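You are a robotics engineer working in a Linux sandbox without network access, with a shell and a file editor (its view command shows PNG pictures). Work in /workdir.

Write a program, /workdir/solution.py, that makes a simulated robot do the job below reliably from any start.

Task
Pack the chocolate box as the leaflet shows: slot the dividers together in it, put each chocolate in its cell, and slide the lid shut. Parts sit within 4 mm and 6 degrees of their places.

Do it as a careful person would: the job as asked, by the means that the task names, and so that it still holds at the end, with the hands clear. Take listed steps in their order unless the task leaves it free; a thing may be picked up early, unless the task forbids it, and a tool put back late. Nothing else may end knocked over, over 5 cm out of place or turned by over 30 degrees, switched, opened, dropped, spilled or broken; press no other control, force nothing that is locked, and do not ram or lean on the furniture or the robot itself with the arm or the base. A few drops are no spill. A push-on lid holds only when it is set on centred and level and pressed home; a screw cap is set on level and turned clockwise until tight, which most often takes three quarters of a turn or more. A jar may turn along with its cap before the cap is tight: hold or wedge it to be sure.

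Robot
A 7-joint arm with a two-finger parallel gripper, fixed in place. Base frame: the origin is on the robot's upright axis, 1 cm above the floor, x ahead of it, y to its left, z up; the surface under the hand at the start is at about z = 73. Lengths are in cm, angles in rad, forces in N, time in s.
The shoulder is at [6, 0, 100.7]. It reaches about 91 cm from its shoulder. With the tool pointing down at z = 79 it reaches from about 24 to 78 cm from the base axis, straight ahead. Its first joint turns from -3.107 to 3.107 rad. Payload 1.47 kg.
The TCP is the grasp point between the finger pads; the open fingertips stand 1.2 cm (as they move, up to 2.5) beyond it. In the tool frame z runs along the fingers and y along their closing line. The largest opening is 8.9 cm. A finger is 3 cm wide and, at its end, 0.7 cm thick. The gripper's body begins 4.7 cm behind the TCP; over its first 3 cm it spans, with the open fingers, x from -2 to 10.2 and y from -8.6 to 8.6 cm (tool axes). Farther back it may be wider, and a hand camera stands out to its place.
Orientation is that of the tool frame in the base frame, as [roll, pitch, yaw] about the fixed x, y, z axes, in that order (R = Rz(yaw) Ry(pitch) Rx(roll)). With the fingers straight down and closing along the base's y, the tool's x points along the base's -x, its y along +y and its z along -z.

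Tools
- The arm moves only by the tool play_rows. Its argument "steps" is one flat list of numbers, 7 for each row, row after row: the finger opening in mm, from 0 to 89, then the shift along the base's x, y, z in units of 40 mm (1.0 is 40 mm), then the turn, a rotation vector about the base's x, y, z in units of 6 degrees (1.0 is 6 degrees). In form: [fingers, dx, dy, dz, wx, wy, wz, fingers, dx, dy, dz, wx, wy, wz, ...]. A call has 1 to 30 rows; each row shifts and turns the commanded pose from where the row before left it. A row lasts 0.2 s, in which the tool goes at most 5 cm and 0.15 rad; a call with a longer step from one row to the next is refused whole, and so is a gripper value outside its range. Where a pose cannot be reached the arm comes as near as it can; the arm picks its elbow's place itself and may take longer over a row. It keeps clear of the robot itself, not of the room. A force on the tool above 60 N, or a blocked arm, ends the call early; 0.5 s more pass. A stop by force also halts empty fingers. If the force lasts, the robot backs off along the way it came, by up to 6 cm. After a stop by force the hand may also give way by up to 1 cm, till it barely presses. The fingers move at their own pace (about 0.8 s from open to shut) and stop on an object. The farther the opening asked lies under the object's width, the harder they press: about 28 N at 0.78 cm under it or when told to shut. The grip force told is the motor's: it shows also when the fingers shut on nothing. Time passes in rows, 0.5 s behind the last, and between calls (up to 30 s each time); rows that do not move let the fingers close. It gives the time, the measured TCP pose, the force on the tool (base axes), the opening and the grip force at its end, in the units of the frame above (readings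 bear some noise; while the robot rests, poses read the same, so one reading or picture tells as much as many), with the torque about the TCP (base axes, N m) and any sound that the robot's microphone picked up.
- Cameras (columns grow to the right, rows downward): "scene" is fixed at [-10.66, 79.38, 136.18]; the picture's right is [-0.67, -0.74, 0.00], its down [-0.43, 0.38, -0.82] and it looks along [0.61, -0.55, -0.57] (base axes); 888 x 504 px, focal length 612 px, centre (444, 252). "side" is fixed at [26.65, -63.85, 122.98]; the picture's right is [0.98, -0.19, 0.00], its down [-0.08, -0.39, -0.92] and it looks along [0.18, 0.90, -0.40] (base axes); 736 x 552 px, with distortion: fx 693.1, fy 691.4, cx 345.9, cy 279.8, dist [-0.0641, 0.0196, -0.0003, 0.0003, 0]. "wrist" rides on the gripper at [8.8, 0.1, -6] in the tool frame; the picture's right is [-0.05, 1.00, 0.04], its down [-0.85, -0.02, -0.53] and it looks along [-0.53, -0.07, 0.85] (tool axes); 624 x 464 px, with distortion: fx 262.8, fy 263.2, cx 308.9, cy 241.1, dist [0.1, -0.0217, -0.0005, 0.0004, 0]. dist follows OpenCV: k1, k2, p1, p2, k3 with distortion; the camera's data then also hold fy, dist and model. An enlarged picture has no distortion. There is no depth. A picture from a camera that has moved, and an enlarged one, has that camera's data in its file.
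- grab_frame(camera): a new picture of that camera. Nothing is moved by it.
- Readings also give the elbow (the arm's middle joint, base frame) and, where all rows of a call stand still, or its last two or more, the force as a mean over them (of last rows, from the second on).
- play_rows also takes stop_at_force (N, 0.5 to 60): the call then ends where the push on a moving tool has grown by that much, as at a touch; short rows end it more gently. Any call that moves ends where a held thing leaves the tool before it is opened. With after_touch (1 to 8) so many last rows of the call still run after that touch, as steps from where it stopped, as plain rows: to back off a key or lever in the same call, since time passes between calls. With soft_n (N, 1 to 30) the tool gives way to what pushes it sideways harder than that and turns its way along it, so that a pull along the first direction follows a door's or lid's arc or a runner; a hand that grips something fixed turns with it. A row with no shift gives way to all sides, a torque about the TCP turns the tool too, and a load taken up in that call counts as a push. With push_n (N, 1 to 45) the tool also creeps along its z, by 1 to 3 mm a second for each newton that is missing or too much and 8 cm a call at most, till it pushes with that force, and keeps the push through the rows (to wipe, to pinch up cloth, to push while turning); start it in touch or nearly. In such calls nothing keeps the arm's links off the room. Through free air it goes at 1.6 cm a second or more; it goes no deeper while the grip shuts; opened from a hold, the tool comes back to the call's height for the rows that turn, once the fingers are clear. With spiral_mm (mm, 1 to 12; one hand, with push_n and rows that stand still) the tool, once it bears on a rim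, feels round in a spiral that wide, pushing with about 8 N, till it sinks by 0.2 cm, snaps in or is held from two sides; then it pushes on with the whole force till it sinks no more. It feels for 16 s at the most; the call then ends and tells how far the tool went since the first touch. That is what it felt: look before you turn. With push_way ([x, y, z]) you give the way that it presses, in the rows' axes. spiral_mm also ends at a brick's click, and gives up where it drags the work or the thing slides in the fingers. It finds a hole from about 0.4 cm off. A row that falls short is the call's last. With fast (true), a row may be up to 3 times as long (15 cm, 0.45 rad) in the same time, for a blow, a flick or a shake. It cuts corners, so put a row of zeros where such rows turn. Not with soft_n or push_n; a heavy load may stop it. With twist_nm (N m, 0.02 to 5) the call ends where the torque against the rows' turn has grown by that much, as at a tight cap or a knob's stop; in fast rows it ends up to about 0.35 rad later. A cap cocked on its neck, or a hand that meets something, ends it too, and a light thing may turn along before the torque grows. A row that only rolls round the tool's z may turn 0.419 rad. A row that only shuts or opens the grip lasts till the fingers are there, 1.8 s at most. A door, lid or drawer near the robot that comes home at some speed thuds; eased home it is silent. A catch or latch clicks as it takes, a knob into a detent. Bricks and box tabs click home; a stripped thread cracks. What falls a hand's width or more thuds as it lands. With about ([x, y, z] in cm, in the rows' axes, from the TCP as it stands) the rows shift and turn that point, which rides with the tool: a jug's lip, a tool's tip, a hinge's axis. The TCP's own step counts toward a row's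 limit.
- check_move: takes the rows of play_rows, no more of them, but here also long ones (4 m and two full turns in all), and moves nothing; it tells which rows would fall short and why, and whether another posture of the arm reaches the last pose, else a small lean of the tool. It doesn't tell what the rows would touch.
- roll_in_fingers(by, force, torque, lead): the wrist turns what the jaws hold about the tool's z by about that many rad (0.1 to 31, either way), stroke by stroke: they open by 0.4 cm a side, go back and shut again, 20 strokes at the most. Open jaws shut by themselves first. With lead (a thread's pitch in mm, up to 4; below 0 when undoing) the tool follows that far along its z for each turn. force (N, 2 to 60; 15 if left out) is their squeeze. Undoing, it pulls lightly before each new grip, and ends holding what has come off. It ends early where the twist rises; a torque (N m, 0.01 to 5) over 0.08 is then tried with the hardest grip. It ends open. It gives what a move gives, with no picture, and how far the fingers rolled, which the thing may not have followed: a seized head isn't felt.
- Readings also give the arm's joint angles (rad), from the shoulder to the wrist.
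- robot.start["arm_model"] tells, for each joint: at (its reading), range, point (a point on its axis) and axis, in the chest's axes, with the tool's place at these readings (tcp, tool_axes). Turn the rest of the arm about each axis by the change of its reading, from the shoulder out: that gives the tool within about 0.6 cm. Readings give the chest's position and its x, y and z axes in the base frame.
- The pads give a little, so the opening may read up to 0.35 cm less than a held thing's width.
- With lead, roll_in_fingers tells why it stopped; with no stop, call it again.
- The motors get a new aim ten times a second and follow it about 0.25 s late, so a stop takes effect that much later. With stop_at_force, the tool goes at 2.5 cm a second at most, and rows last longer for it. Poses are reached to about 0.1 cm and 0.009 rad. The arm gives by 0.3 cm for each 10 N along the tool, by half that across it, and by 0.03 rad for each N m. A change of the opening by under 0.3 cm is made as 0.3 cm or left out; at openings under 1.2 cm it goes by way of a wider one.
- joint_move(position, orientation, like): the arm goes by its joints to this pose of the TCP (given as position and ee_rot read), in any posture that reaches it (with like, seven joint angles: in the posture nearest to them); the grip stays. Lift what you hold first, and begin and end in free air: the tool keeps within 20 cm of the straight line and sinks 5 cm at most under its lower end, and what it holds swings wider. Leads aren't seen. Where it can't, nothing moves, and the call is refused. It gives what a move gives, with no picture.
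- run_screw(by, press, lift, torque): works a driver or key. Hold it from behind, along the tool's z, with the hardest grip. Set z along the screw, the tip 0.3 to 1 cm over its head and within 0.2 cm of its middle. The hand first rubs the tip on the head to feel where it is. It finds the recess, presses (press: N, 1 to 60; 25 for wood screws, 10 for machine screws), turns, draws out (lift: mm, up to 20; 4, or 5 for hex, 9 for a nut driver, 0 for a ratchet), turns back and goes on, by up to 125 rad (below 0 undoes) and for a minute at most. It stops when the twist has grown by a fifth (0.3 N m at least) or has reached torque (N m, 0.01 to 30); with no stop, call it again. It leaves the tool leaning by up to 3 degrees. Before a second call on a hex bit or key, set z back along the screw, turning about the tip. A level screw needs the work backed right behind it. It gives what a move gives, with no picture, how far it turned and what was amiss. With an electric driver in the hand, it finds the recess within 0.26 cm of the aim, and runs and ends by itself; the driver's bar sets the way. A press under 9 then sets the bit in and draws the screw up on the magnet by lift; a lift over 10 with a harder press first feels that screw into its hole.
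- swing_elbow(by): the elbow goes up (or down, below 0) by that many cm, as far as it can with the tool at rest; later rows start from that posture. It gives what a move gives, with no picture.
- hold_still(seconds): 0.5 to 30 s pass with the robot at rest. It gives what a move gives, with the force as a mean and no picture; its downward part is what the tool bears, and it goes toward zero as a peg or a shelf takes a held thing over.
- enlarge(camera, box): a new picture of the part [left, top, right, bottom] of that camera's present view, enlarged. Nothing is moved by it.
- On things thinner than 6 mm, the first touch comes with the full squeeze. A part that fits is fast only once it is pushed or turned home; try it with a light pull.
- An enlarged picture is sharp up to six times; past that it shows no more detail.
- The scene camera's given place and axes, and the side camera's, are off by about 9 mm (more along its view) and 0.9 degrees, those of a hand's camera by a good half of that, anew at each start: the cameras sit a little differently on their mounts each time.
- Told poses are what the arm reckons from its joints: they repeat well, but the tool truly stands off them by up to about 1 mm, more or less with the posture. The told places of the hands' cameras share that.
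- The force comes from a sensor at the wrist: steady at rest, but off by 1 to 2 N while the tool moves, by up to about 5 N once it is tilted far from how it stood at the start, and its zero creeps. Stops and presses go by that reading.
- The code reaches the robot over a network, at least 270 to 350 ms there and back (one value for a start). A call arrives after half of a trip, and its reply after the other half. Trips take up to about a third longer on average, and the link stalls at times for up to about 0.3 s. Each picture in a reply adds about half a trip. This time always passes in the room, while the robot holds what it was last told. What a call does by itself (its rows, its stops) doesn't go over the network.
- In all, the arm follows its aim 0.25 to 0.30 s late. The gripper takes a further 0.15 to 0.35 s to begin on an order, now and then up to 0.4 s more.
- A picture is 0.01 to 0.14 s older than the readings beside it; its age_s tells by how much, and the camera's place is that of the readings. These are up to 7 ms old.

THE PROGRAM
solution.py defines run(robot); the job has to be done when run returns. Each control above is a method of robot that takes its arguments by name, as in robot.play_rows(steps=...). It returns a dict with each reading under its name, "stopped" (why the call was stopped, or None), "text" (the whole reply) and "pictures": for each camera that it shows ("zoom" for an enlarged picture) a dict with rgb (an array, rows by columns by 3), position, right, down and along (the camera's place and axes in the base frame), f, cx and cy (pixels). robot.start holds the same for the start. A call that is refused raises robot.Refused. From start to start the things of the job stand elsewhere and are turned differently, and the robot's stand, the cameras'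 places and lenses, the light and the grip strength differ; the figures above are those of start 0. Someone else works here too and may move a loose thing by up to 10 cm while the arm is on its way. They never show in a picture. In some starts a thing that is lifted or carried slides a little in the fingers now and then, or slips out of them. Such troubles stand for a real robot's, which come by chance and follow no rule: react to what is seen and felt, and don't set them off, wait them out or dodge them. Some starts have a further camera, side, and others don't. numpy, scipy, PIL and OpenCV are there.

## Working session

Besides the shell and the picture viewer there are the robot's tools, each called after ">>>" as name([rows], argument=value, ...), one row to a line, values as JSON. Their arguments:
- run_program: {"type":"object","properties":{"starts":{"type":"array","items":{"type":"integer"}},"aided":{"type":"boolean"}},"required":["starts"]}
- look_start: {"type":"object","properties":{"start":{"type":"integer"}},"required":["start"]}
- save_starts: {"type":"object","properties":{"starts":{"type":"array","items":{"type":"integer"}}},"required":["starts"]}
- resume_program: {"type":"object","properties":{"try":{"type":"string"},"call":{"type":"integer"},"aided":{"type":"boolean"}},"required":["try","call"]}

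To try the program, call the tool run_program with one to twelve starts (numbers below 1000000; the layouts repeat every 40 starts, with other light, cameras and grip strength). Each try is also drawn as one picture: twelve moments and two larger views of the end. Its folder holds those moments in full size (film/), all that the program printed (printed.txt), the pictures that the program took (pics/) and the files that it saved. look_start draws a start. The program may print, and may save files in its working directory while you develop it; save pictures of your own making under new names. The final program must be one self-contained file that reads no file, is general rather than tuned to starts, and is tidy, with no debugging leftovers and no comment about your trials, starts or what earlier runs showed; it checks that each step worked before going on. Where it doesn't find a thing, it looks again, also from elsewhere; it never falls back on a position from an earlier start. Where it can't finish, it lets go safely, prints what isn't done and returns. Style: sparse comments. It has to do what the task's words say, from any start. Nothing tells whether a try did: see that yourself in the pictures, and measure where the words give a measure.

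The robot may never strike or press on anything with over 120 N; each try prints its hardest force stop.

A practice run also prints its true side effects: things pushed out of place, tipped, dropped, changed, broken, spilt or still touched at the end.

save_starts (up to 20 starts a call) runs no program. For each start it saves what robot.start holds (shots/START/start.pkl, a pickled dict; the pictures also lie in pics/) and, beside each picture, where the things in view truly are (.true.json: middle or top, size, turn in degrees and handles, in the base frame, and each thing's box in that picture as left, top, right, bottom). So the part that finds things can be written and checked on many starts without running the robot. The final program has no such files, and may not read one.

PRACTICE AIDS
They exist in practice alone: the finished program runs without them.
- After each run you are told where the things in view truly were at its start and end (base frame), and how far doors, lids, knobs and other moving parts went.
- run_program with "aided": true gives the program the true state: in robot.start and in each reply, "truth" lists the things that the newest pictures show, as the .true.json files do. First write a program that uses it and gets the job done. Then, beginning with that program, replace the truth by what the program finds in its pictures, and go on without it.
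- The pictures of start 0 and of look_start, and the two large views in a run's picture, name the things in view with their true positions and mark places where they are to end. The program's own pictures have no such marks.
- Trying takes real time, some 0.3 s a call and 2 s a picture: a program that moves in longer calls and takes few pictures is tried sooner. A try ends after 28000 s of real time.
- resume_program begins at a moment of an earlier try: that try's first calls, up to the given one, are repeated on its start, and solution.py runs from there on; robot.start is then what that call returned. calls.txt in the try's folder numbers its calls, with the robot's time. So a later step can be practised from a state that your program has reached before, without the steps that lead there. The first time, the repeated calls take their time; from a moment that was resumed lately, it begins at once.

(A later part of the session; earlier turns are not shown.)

View /workdir/viz/m.png

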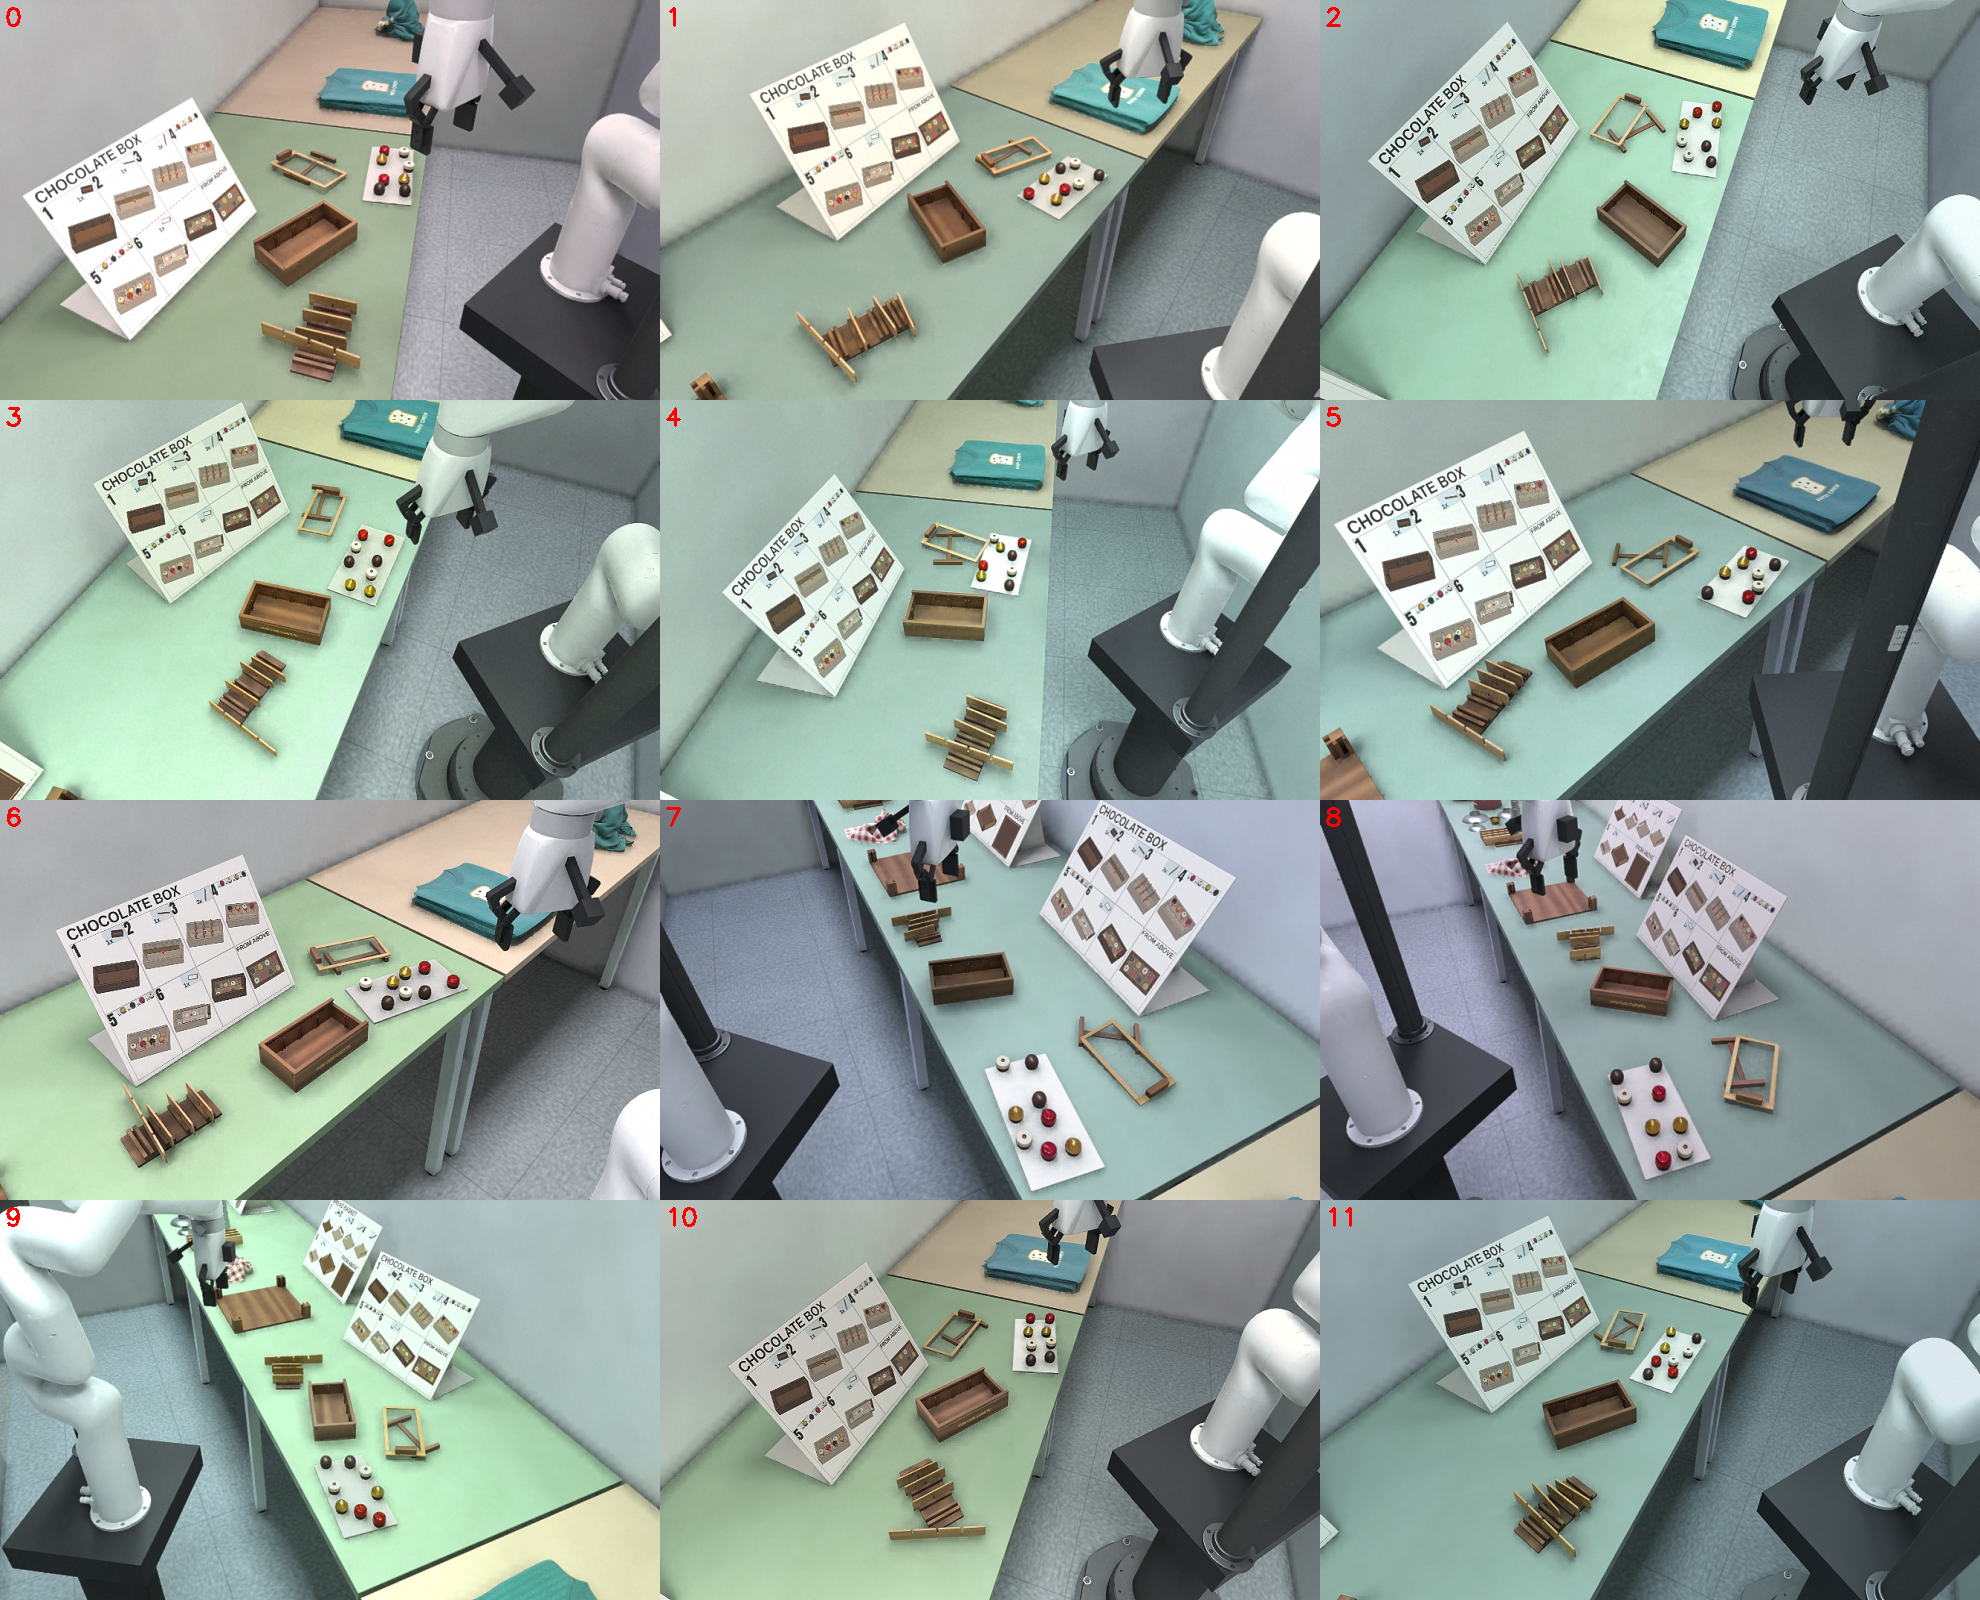

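```bash
cd /workdir; cat > dev/summ2.py <<'E'
import json,pickle,numpy as np,glob
for s in range(40):
    d=pickle.load(open(f'shots/{s}/start.pkl','rb'))
    th={}
    for f in glob.glob(f'shots/{s}/pics/*.true.json'):
        for t in json.load(open(f))['things']:
            th[(t['name'],tuple(t['centre']))]=t
    sc=[t['name'] for t in json.load(open(f'shots/{s}/pics/000_scene.true.json'))['things']]
    o=f'{s:2d} '
    for n in('chocolate box','long divider','sliding lid'):
        t=[t for t in th.values() if t['name']==n][0]
        c=t['centre']; o+=f"| {n[:4]} r={np.hypot(c[0],c[1]):.0f} a={np.degrees(np.arctan2(c[1],c[0])):.0f} yaw={t['yaw']:.0f} tilt={t['tilt']} z={t['foot_top_z']} L={t['size'][0]} "
    o+=str([t['tilt'] for t in th.values() if 'short' in t['name']])+str(max(t['tilt'] for t in th.values() if 'pral' in t['name'] or 'truf' in t['name']))+' n=%d'%len(sc)
    print(o, set(t['name'] for t in th.values())-{'chocolate box','long divider','sliding lid','short divider','dark chocolate truffle','gold foil praline','white chocolate praline','red foil praline','divider block','lid rest','chocolate platter'})
E
python3 dev/summ2.py
cat > solution.py <<'E'
import numpy as np
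def run(robot):
    for cam,box in [('scene',[20,115,355,435]),('side',[320,110,530,310]),('side',[415,215,505,300]),('scene',[270,200,350,290]),
                    ('scene',[335,245,490,368]),('side',[300,262,412,362]),('side',[452,318,620,404]),('scene',[355,178,475,246]),
                    ('scene',[345,360,492,488]),('side',[168,258,282,330]),('side',[368,378,605,520]),
                    ('side',[345,125,440,200]),('side',[420,135,525,225]),('side',[325,180,420,265])]:
        r=robot.enlarge(camera=cam,box=box)
        z=r['pictures']['zoom']
        print(cam,box,{a:(b if a!='rgb' else b.shape) for a,b in z.items()}, r['text'])
E
```

```text
 0 | choc r=58 a=35 yaw=92 tilt=0 z=[73.0, 77.7] L=19.5 | long r=56 a=60 yaw=26 tilt=0 z=[73.6, 76.4] L=17.8 | slid r=71 a=12 yaw=11 tilt=5 z=[73.5, 76.4] L=18.7 [0, 0, 0]0 n=15 set()
 1 | choc r=67 a=41 yaw=20 tilt=0 z=[73.5, 78.0] L=18.9 | long r=71 a=71 yaw=39 tilt=0 z=[74.1, 76.8] L=17.3 | slid r=77 a=18 yaw=110 tilt=0 z=[74.7, 76.6] L=18.1 [0, 0, 0]0 n=15 set()
 2 | choc r=61 a=43 yaw=24 tilt=0 z=[73.2, 77.8] L=19.1 | long r=80 a=64 yaw=4 tilt=0 z=[73.8, 76.5] L=17.5 | slid r=84 a=24 yaw=-50 tilt=5 z=[73.2, 76.7] L=18.3 [0, 0, 0]0 n=15 set()
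 3 | choc r=66 a=57 yaw=-125 tilt=0 z=[73.0, 77.5] L=18.5 | long r=72 a=78 yaw=34 tilt=0 z=[73.0, 75.7] L=16.9 | slid r=74 a=29 yaw=-37 tilt=4 z=[73.5, 76.5] L=17.7 [0, 0, 0]0 n=15 set()
 4 | choc r=63 a=51 yaw=54 tilt=0 z=[73.1, 77.8] L=19.5 | long r=61 a=83 yaw=40 tilt=0 z=[73.7, 76.5] L=17.8 | slid r=73 a=27 yaw=34 tilt=5 z=[73.3, 76.8] L=18.6 [0, 0, 0]0 n=16 set()
 5 | choc r=56 a=64 yaw=126 tilt=0 z=[74.1, 78.7] L=19.2 | long r=73 a=85 yaw=55 tilt=0 z=[74.1, 76.8] L=17.5 | slid r=64 a=35 yaw=-48 tilt=0 z=[75.2, 77.2] L=18.3 [0, 0, 0]0 n=15 set()
 6 | choc r=62 a=26 yaw=-60 tilt=0 z=[75.0, 79.6] L=19.3 | long r=75 a=53 yaw=24 tilt=0 z=[75.6, 78.3] L=17.6 | slid r=86 a=9 yaw=96 tilt=0 z=[76.3, 78.3] L=18.5 [0, 0, 0]0 n=15 set()
 7 | choc r=62 a=58 yaw=-150 tilt=0 z=[73.1, 77.4] L=18.3 | long r=73 a=81 yaw=38 tilt=0 z=[73.6, 76.2] L=16.7 | slid r=81 a=30 yaw=-39 tilt=5 z=[73.1, 76.7] L=17.5 [0, 0, 0]0 n=16 set()
 8 | choc r=60 a=65 yaw=21 tilt=0 z=[74.4, 78.9] L=18.9 | long r=70 a=92 yaw=47 tilt=0 z=[75.0, 77.7] L=17.3 | slid r=76 a=38 yaw=-75 tilt=0 z=[75.5, 77.5] L=18.1 [0, 0, 0]0 n=15 set()
 9 | choc r=61 a=38 yaw=104 tilt=0 z=[74.4, 79.0] L=19.4 | long r=68 a=61 yaw=13 tilt=0 z=[75.0, 77.7] L=17.7 | slid r=74 a=26 yaw=-85 tilt=0 z=[75.6, 77.6] L=18.5 [0, 0, 0]0 n=15 set()
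10 | choc r=62 a=46 yaw=-83 tilt=0 z=[73.2, 77.9] L=19.3 | long r=65 a=75 yaw=65 tilt=0 z=[73.2, 76.0] L=17.7 | slid r=78 a=27 yaw=-53 tilt=0 z=[74.4, 76.4] L=18.5 [0, 0, 0]0 n=16 set()
11 | choc r=67 a=40 yaw=84 tilt=0 z=[73.5, 78.1] L=18.9 | long r=69 a=63 yaw=17 tilt=0 z=[74.1, 76.8] L=17.3 | slid r=79 a=14 yaw=137 tilt=0 z=[74.8, 76.8] L=18.1 [0, 0, 0]0 n=15 set()
12 | choc r=59 a=64 yaw=-154 tilt=0 z=[73.7, 78.3] L=19.0 | long r=73 a=87 yaw=84 tilt=0 z=[74.3, 77.0] L=17.3 | slid r=70 a=37 yaw=-54 tilt=0 z=[74.9, 76.8] L=18.1 [0, 0, 0]0 n=16 set()
13 | choc r=53 a=43 yaw=-149 tilt=0 z=[74.5, 79.1] L=19.3 | long r=66 a=81 yaw=79 tilt=0 z=[75.1, 77.8] L=17.6 | slid r=46 a=14 yaw=149 tilt=0 z=[75.6, 77.6] L=18.5 [0, 0, 0]0 n=16 set()
14 | choc r=52 a=57 yaw=-91 tilt=0 z=[73.6, 78.0] L=18.1 | long r=67 a=80 yaw=34 tilt=0 z=[74.2, 76.8] L=16.6 | slid r=50 a=31 yaw=19 tilt=0 z=[74.9, 76.7] L=17.4 [0, 0, 0]0 n=15 set()
15 | choc r=55 a=52 yaw=29 tilt=0 z=[74.8, 79.4] L=19.0 | long r=65 a=84 yaw=49 tilt=0 z=[75.4, 78.1] L=17.4 | slid r=61 a=34 yaw=-12 tilt=0 z=[76.1, 78.0] L=18.2 [0, 0, 0]0 n=15 set()
16 | choc r=52 a=46 yaw=19 tilt=0 z=[73.5, 78.0] L=18.9 | long r=63 a=72 yaw=13 tilt=0 z=[74.0, 76.7] L=17.2 | slid r=72 a=15 yaw=-160 tilt=5 z=[73.9, 76.8] L=18.0 [0, 0, 0]0 n=15 set()
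17 | choc r=58 a=21 yaw=-142 tilt=0 z=[73.3, 77.6] L=18.1 | long r=70 a=56 yaw=10 tilt=0 z=[73.8, 76.4] L=16.5 | slid r=50 a=-8 yaw=-168 tilt=5 z=[73.8, 76.4] L=17.3 [0, 0, 0]0 n=16 set()
18 | choc r=59 a=49 yaw=113 tilt=0 z=[73.2, 77.6] L=18.3 | long r=55 a=76 yaw=37 tilt=0 z=[73.8, 76.4] L=16.8 | slid r=64 a=26 yaw=-57 tilt=7 z=[73.2, 76.7] L=17.5 [0, 0, 0]0 n=15 set()
19 | choc r=46 a=56 yaw=179 tilt=0 z=[74.4, 78.9] L=18.6 | long r=59 a=87 yaw=52 tilt=0 z=[75.0, 77.7] L=17.0 | slid r=74 a=35 yaw=-29 tilt=0 z=[75.6, 77.5] L=17.8 [0, 0, 0]0 n=15 set()
20 | choc r=61 a=46 yaw=-69 tilt=0 z=[74.5, 79.1] L=19.2 | long r=77 a=68 yaw=10 tilt=0 z=[75.1, 77.8] L=17.6 | slid r=89 a=24 yaw=0 tilt=0 z=[75.7, 77.7] L=18.4 [0, 0, 0]0 n=15 set()
21 | choc r=52 a=59 yaw=34 tilt=0 z=[74.1, 78.7] L=19.0 | long r=70 a=84 yaw=53 tilt=0 z=[74.7, 77.4] L=17.3 | slid r=70 a=29 yaw=6 tilt=0 z=[75.4, 77.4] L=18.1 [0, 0, 0]0 n=15 set()
22 | choc r=62 a=45 yaw=-51 tilt=0 z=[74.1, 78.7] L=19.5 | long r=49 a=71 yaw=73 tilt=0 z=[74.7, 77.4] L=17.8 | slid r=68 a=26 yaw=-150 tilt=5 z=[74.5, 77.5] L=18.6 [0, 0, 0]0 n=15 set()
23 | choc r=56 a=56 yaw=123 tilt=0 z=[74.0, 78.6] L=19.4 | long r=68 a=83 yaw=50 tilt=0 z=[74.6, 77.3] L=17.7 | slid r=79 a=39 yaw=-51 tilt=0 z=[75.2, 77.2] L=18.5 [0, 0, 0]0 n=15 set()
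24 | choc r=67 a=51 yaw=-107 tilt=0 z=[73.4, 77.8] L=18.3 | long r=77 a=73 yaw=40 tilt=0 z=[74.0, 76.6] L=16.7 | slid r=73 a=31 yaw=-47 tilt=0 z=[74.7, 76.5] L=17.5 [0, 0, 0]0 n=15 set()
25 | choc r=56 a=47 yaw=58 tilt=0 z=[73.7, 78.2] L=18.8 | long r=72 a=68 yaw=11 tilt=0 z=[73.7, 76.4] L=17.2 | slid r=77 a=28 yaw=-63 tilt=13 z=[73.7, 77.7] L=18.0 [0, 0, 0]0 n=15 set()
26 | choc r=66 a=64 yaw=109 tilt=0 z=[74.6, 79.2] L=18.9 | long r=78 a=88 yaw=57 tilt=0 z=[75.2, 77.9] L=17.3 | slid r=82 a=40 yaw=-55 tilt=5 z=[75.0, 78.5] L=18.1 [0, 0, 0]0 n=14 set()
27 | choc r=65 a=54 yaw=-87 tilt=0 z=[75.0, 79.3] L=18.1 | long r=75 a=75 yaw=68 tilt=0 z=[75.5, 78.1] L=16.6 | slid r=79 a=23 yaw=-173 tilt=0 z=[76.2, 78.0] L=17.4 [0, 0, 0]0 n=14 set()
28 | choc r=61 a=51 yaw=88 tilt=0 z=[74.9, 79.5] L=19.0 | long r=54 a=73 yaw=16 tilt=0 z=[75.5, 78.2] L=17.4 | slid r=65 a=27 yaw=-36 tilt=4 z=[75.4, 78.7] L=18.2 [0, 0, 0]0 n=15 set()
29 | choc r=54 a=39 yaw=126 tilt=0 z=[74.0, 78.6] L=19.3 | long r=63 a=72 yaw=52 tilt=0 z=[74.6, 77.3] L=17.6 | slid r=69 a=15 yaw=-72 tilt=6 z=[74.0, 78.0] L=18.5 [0, 0, 0]0 n=16 {'chocolate box leaflet'}
30 | choc r=55 a=46 yaw=7 tilt=0 z=[73.5, 78.2] L=19.5 | long r=57 a=81 yaw=37 tilt=0 z=[74.1, 76.9] L=17.8 | slid r=72 a=26 yaw=26 tilt=0 z=[74.7, 76.7] L=18.6 [0, 0, 0]0 n=15 set()
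31 | choc r=43 a=51 yaw=152 tilt=0 z=[73.6, 78.0] L=18.3 | long r=63 a=77 yaw=21 tilt=0 z=[74.2, 76.8] L=16.7 | slid r=61 a=19 yaw=123 tilt=0 z=[74.8, 76.7] L=17.5 [0, 0, 0]0 n=16 {'chocolate box leaflet'}
32 | choc r=48 a=42 yaw=80 tilt=0 z=[74.0, 78.5] L=18.5 | long r=57 a=82 yaw=56 tilt=0 z=[74.0, 76.7] L=16.9 | slid r=70 a=15 yaw=-66 tilt=6 z=[74.2, 78.0] L=17.7 [0, 0, 0]0 n=15 set()
33 | choc r=61 a=62 yaw=9 tilt=0 z=[74.0, 78.7] L=19.3 | long r=73 a=87 yaw=61 tilt=0 z=[74.6, 77.4] L=17.6 | slid r=70 a=38 yaw=-49 tilt=0 z=[75.2, 77.1] L=18.5 [0, 0, 0]0 n=15 set()
34 | choc r=59 a=32 yaw=-158 tilt=0 z=[74.8, 79.2] L=18.4 | long r=59 a=67 yaw=81 tilt=0 z=[75.3, 78.0] L=16.8 | slid r=65 a=14 yaw=118 tilt=0 z=[75.9, 77.8] L=17.6 [0, 0, 0]0 n=16 {'chocolate box leaflet'}
35 | choc r=56 a=35 yaw=38 tilt=0 z=[73.7, 78.2] L=18.7 | long r=71 a=54 yaw=-5 tilt=4 z=[73.7, 77.5] L=17.1 | slid r=79 a=3 yaw=48 tilt=6 z=[74.1, 77.3] L=17.9 [0, 0, 0]0 n=15 set()
36 | choc r=45 a=66 yaw=2 tilt=0 z=[74.6, 79.2] L=18.9 | long r=72 a=91 yaw=23 tilt=0 z=[75.2, 77.9] L=17.3 | slid r=65 a=45 yaw=-8 tilt=5 z=[74.6, 78.2] L=18.1 [0, 0, 0]0 n=16 set()
37 | choc r=55 a=67 yaw=-137 tilt=0 z=[73.5, 77.9] L=18.2 | long r=62 a=87 yaw=70 tilt=0 z=[74.1, 76.7] L=16.6 | slid r=57 a=38 yaw=-91 tilt=0 z=[74.7, 76.6] L=17.4 [0, 0, 0]0 n=16 set()
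38 | choc r=65 a=68 yaw=-112 tilt=0 z=[73.6, 78.1] L=18.7 | long r=67 a=93 yaw=82 tilt=0 z=[74.2, 76.9] L=17.1 | slid r=74 a=41 yaw=-51 tilt=0 z=[74.8, 76.7] L=17.9 [0, 0, 0]0 n=15 set()
39 | choc r=74 a=58 yaw=157 tilt=0 z=[73.2, 77.6] L=18.2 | long r=71 a=82 yaw=34 tilt=0 z=[73.8, 76.4] L=16.7 | slid r=72 a=36 yaw=-111 tilt=7 z=[73.2, 76.9] L=17.4 [0, 0, 0]0 n=15 set()
```

>>> run_program(starts=[0], aided=true)

```text
start 0: the program ran to its end; ended at 7 s after 14 calls; force stops 0; side effects: none; picture: runs/003_start0/film.png
truly, at the start (base frame, cm): chocolate box middle [47.6, 33.3, 75.4], turned 92.0 degrees; long divider middle [27.9, 48.8, 75.0], turned 26.0 degrees; short divider middle [27.7, 46.5, 75.0], turned -147.0 degrees; short divider middle [29.8, 43.3, 75.0], turned -147.0 degrees; short divider middle [31.8, 40.1, 75.0], turned -147.0 degrees; dark chocolate truffle middle [46.1, 3.8, 74.9], turned 101.0 degrees; gold foil praline middle [49.3, 0.5, 75.1], turned -51.0 degrees; white chocolate praline middle [52.4, -5.0, 74.7], turned -31.0 degrees; red foil praline middle [52.6, 4.4, 74.8], turned 17.0 degrees; white chocolate praline middle [57.8, -9.4, 74.7], turned 179.0 degrees; red foil praline middle [62.0, -6.0, 74.8], turned -158.0 degrees; dark chocolate truffle middle [50.7, 8.0, 74.9], turned -112.0 degrees; gold foil praline middle [59.4, -2.1, 75.1], turned -102.0 degrees; sliding lid middle [69.9, 14.8, 75.0], turned 11.0 degrees; divider block middle [28.7, 44.9, 73.8], turned -57.0 degrees
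truly, at the end (base frame, cm): chocolate box middle [47.6, 33.3, 75.4], turned 92.0 degrees; long divider middle [27.9, 48.8, 75.0], turned 26.0 degrees; short divider middle [27.7, 46.5, 75.0], turned -147.0 degrees; short divider middle [29.8, 43.3, 75.0], turned -147.0 degrees; short divider middle [31.8, 40.1, 75.0], turned -147.0 degrees; dark chocolate truffle middle [46.1, 3.8, 74.9], turned 101.0 degrees; gold foil praline middle [49.3, 0.5, 75.1], turned -51.0 degrees; white chocolate praline middle [52.4, -5.0, 74.7], turned -31.0 degrees; red foil praline middle [52.6, 4.4, 74.8], turned 17.0 degrees; white chocolate praline middle [57.8, -9.4, 74.7], turned 179.0 degrees; red foil praline middle [62.0, -6.0, 74.8], turned -158.0 degrees; dark chocolate truffle middle [50.7, 8.0, 74.9], turned -112.0 degrees; gold foil praline middle [59.4, -2.1, 75.1], turned -102.0 degrees; sliding lid middle [69.9, 14.8, 75.0], turned 11.0 degrees; divider block middle [28.7, 44.9, 73.8], turned -57.0 degrees
78, -0.3922, -0.9166]), 'along': array([ 0.1783,  0.8991, -0.3998]), 'f': 2983.7, 'cx': -457.7, 'cy': -78.7, 'age_s': 0.043, 'rgb': (550, 736, 3)} 4.30 times; it has an f, cx and cy of its own
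scene [355, 178, 475, 246] {'position': array([-10.66,  79.38, 136.18]), 'right': array([-0.6679, -0.7443,  0.    ]), 'down': array([-0.4279,  0.384 , -0.8182]), 'along': array([ 0.609 , -0.5465, -0.5749]), 'f': 4528.1, 'cx': 658.6, 'cy': 548.0, 'age_s': 0.043, 'rgb': (504, 888, 3)} 7.40 times; it has an f, cx and cy of its own
scene [345, 360, 492, 488] {'position': array([-10.66,  79.38, 136.18]), 'right': array([-0.6679, -0.7443,  0.    ]), 'down': array([-0.4279,  0.384 , -0.8182]), 'along': array([ 0.609 , -0.5465, -0.5749]), 'f': 2409.4, 'cx': 544.4, 'cy': -425.2, 'age_s': 0.024, 'rgb': (504, 888, 3)} 3.94 times; it has an f, cx and cy of its own
side [168, 258, 282, 330] {'position': array([ 26.65, -63.85, 122.98]), 'right': array([ 0.9809, -0.1945,  0.    ]), 'down': array([-0.0778, -0.3922, -0.9166]), 'along': array([ 0.1783,  0.8991, -0.3998]), 'f': 4443.6, 'cx': 1146.1, 'cy': 183.3, 'age_s': 0.021, 'rgb': (550, 736, 3)} 6.41 times; it has an f, cx and cy of its own
side [368, 378, 605, 520] {'position': array([ 26.65, -63.85, 122.98]), 'right': array([ 0.9809, -0.1945,  0.    ]), 'down': array([-0.0778, -0.3922, -0.9166]), 'along': array([ 0.1783,  0.8991, -0.3998]), 'f': 2116.0, 'cx': -67.5, 'cy': -248.9, 'age_s': 0.039, 'rgb': (550, 736, 3)} 3.05 times; it has an f, cx and cy of its own
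side [345, 125, 440, 200] {'position': array([ 26.65, -63.85, 122.98]), 'right': array([ 0.9809, -0.1945,  0.    ]), 'down': array([-0.0778, -0.3922, -0.9166]), 'along': array([ 0.1783,  0.8991, -0.3998]), 'f': 5038.5, 'cx': 27.7, 'cy': 1132.5, 'age_s': 0.03, 'rgb': (550, 736, 3)} 7.27 times; it has an f, cx and cy of its own
side [420, 135, 525, 225] {'position': array([ 26.65, -63.85, 122.98]), 'right': array([ 0.9809, -0.1945,  0.    ]), 'down': array([-0.0778, -0.3922, -0.9166]), 'along': array([ 0.1783,  0.8991, -0.3998]), 'f': 4185.8, 'cx': -400.3, 'cy': 882.1, 'age_s': 0.048, 'rgb': (550, 736, 3)} 6.04 times; it has an f, cx and cy of its own
side [325, 180, 420, 265] {'position': array([ 26.65, -63.85, 122.98]), 'right': array([ 0.9809, -0.1945,  0.    ]), 'down': array([-0.0778, -0.3922, -0.9166]), 'along': array([ 0.1783,  0.8991, -0.3998]), 'f': 4464.8, 'cx': 196.3, 'cy': 645.7, 'age_s': 0.03, 'rgb': (550, 736, 3)} 6.44 times; it has an f, cx and cy of its own
```

```bash
cd /workdir; ls -R runs | head -60
```

```text
runs:
003_start0

runs/003_start0:
calls.txt
film
film.png
pics
printed.txt
solution.py

runs/003_start0/film:
00_0s.png
01_0s.png
02_0s.png
03_5s.png
04_5s.png
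05_5s.png
06_5s.png
07_5s.png
08_5s.png
09_7s.png
10_7s.png
11_7s.png

runs/003_start0/pics:
000_scene.json
000_scene.png
000_side.json
000_side.png
000_wrist.json
000_wrist.png
001_zoom.json
001_zoom.png
002_zoom.json
002_zoom.png
003_zoom.json
003_zoom.png
004_zoom.json
004_zoom.png
005_zoom.json
005_zoom.png
006_zoom.json
006_zoom.png
007_zoom.json
007_zoom.png
008_zoom.json
008_zoom.png
009_zoom.json
009_zoom.png
010_zoom.json
010_zoom.png
011_zoom.json
011_zoom.png
013_zoom.json
013_zoom.png
014_zoom.json
014_zoom.png
015_zoom.json
015_zoom.png
```

View /workdir/runs/003_start0/pics/002_zoom.png

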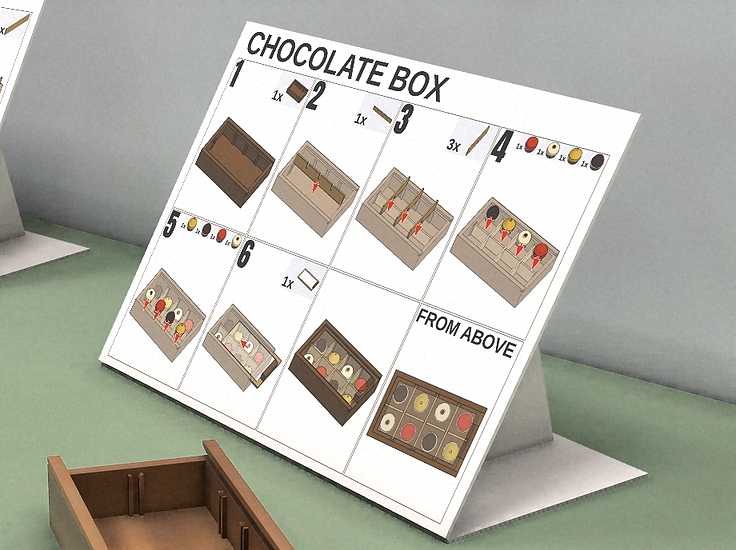

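View /workdir/runs/003_start0/pics/003_zoom.png

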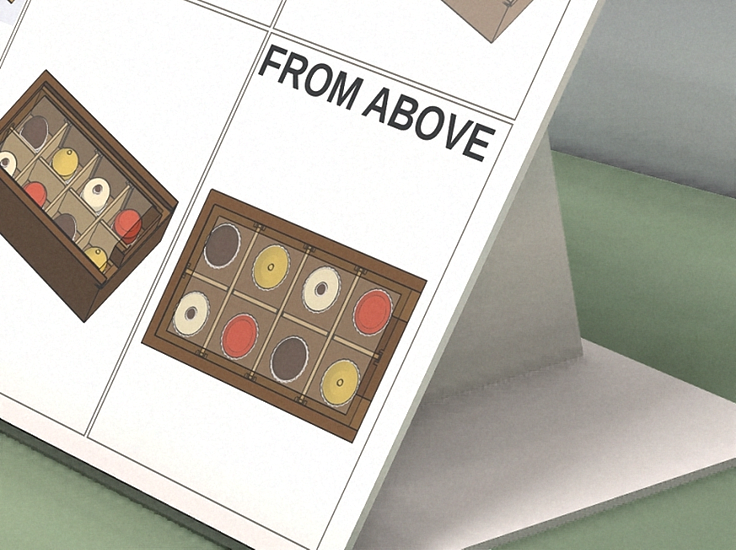

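View /workdir/runs/003_start0/pics/005_zoom.png

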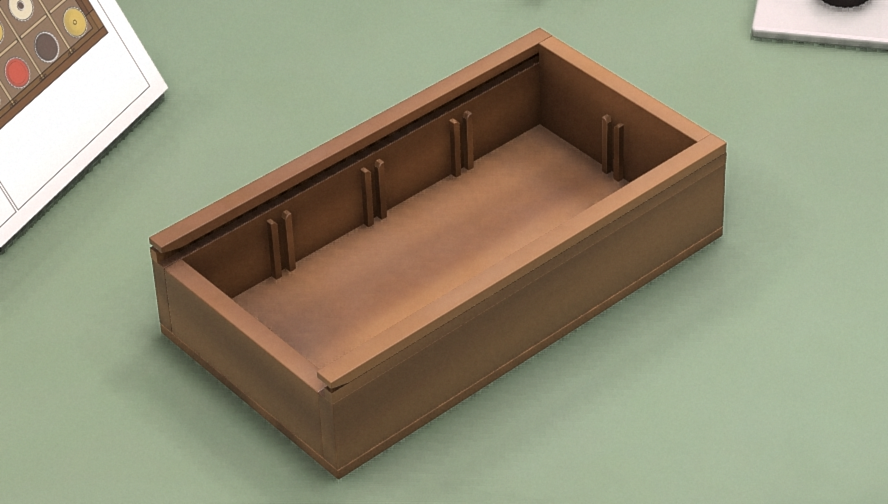

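View /workdir/runs/003_start0/pics/006_zoom.png

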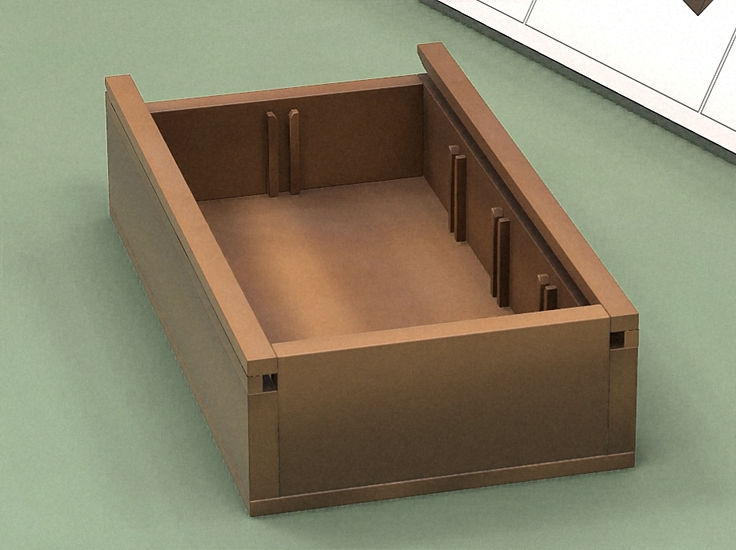

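View /workdir/runs/003_start0/pics/007_zoom.png

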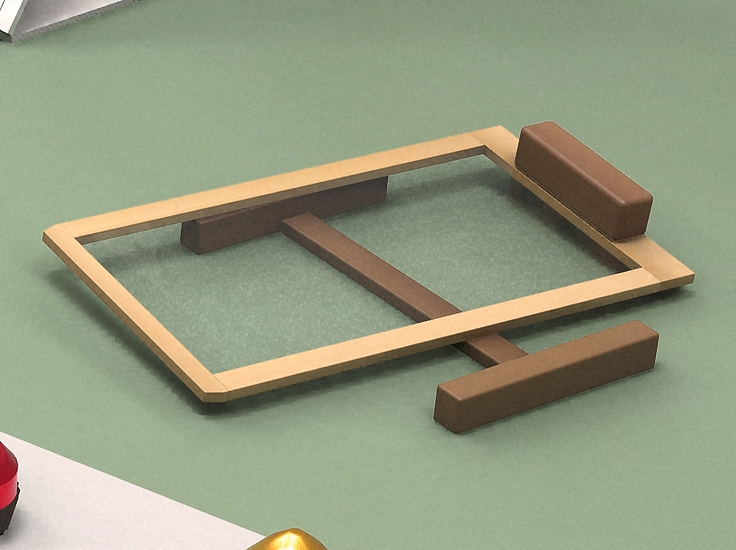

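View /workdir/runs/003_start0/pics/009_zoom.png

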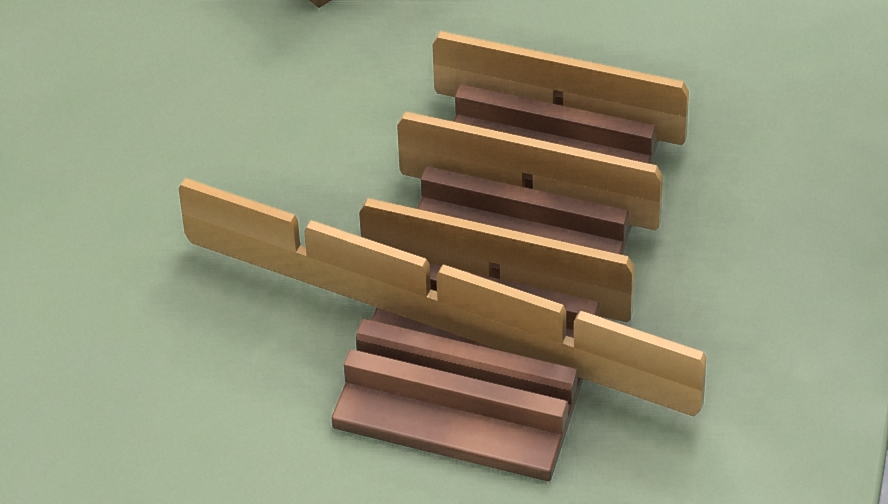

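```bash
cd /workdir; cat > dev/tile.py <<'E'
import cv2,sys,numpy as np
out=sys.argv[1]; nc=int(sys.argv[2]); w=int(sys.argv[3]); fs=sys.argv[4:]
ims=[]
for f in fs:
    im=cv2.imread(f); h=int(im.shape[0]*w/im.shape[1]); im=cv2.resize(im,(w,h),interpolation=cv2.INTER_AREA)
    cv2.putText(im,'/'.join(f.split('/')[-3:]).replace('pics/','').replace('.png',''),(4,16),0,0.5,(0,0,255),1); ims.append(im)
H=max(i.shape[0] for i in ims)
ims=[np.pad(i,((0,H-i.shape[0]),(0,0),(0,0))) for i in ims]
while len(ims)%nc: ims.append(ims[0]*0)
cv2.imwrite(out,np.vstack([np.hstack(ims[i:i+nc]) for i in range(0,len(ims),nc)]))
E
R=runs/003_start0/pics; python3 dev/tile.py viz/m.png 2 880 $R/008_zoom.png $R/010_zoom.png $R/011_zoom.png $R/013_zoom.png $R/014_zoom.png $R/015_zoom.png; cat runs/003_start0/calls.txt; grep -o '{"name": "chocolate box leaflet[^}]*}' shots/*/pics/*.true.json
```

```text
1 0.2 s enlarge
2 0.8 s enlarge
3 1.3 s enlarge
4 1.8 s enlarge
5 2.3 s enlarge
6 2.8 s enlarge
7 3.3 s enlarge
8 3.8 s enlarge
9 4.2 s enlarge
10 4.7 s enlarge
11 5.3 s enlarge
12 5.8 s enlarge
13 6.3 s enlarge
14 6.8 s enlarge
shots/29/pics/000_scene.true.json:{"name": "chocolate box leaflet", "centre": [53.0, 57.5, 87.7], "size": [43.4, 19.9, 27.4], "yaw": -36.0, "tilt": 0, "foot_top_z": [74.0, 101.4], "box": [577, 0, 851, 300]}
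shots/29/pics/000_side.true.json:{"name": "chocolate box leaflet", "centre": [53.0, 57.5, 87.7], "size": [43.4, 19.9, 27.4], "yaw": -36.0, "tilt": 0, "foot_top_z": [74.0, 101.4], "box": [106, 155, 305, 374]}
shots/29/pics/000_wrist.true.json:{"name": "chocolate box leaflet", "centre": [53.0, 57.5, 87.7], "size": [43.4, 19.9, 27.4], "yaw": -36.0, "tilt": 0, "foot_top_z": [74.0, 101.4], "box": [353, 76, 645, 472]}
shots/31/pics/000_scene.true.json:{"name": "chocolate box leaflet", "centre": [53.5, 68.7, 87.9], "size": [45.2, 20.7, 28.5], "yaw": -34.0, "tilt": 0, "foot_top_z": [73.6, 102.2], "box": [486, 17, 771, 265]}
shots/31/pics/000_side.true.json:{"name": "chocolate box leaflet", "centre": [53.5, 68.7, 87.9], "size": [45.2, 20.7, 28.5], "yaw": -34.0, "tilt": 0, "foot_top_z": [73.6, 102.2], "box": [47, 127, 278, 358]}
shots/31/pics/000_wrist.true.json:{"name": "chocolate box leaflet", "centre": [53.5, 68.7, 87.9], "size": [45.2, 20.7, 28.5], "yaw": -34.0, "tilt": 0, "foot_top_z": [73.6, 102.2], "box": [318, 190, 632, 475]}
shots/34/pics/000_scene.true.json:{"name": "chocolate box leaflet", "centre": [64.9, 56.4, 88.6], "size": [43.8, 20.1, 27.6], "yaw": -49.0, "tilt": 0, "foot_top_z": [74.8, 102.4], "box": [25, 32, 355, 331]}
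shots/34/pics/000_side.true.json:{"name": "chocolate box leaflet", "centre": [64.9, 56.4, 88.6], "size": [43.8, 20.1, 27.6], "yaw": -49.0, "tilt": 0, "foot_top_z": [74.8, 102.4], "box": [408, 122, 604, 316]}
shots/34/pics/000_wrist.true.json:{"name": "chocolate box leaflet", "centre": [64.9, 56.4, 88.6], "size": [43.8, 20.1, 27.6], "yaw": -49.0, "tilt": 0, "foot_top_z": [74.8, 102.4], "box": [309, 176, 649, 474]}
```

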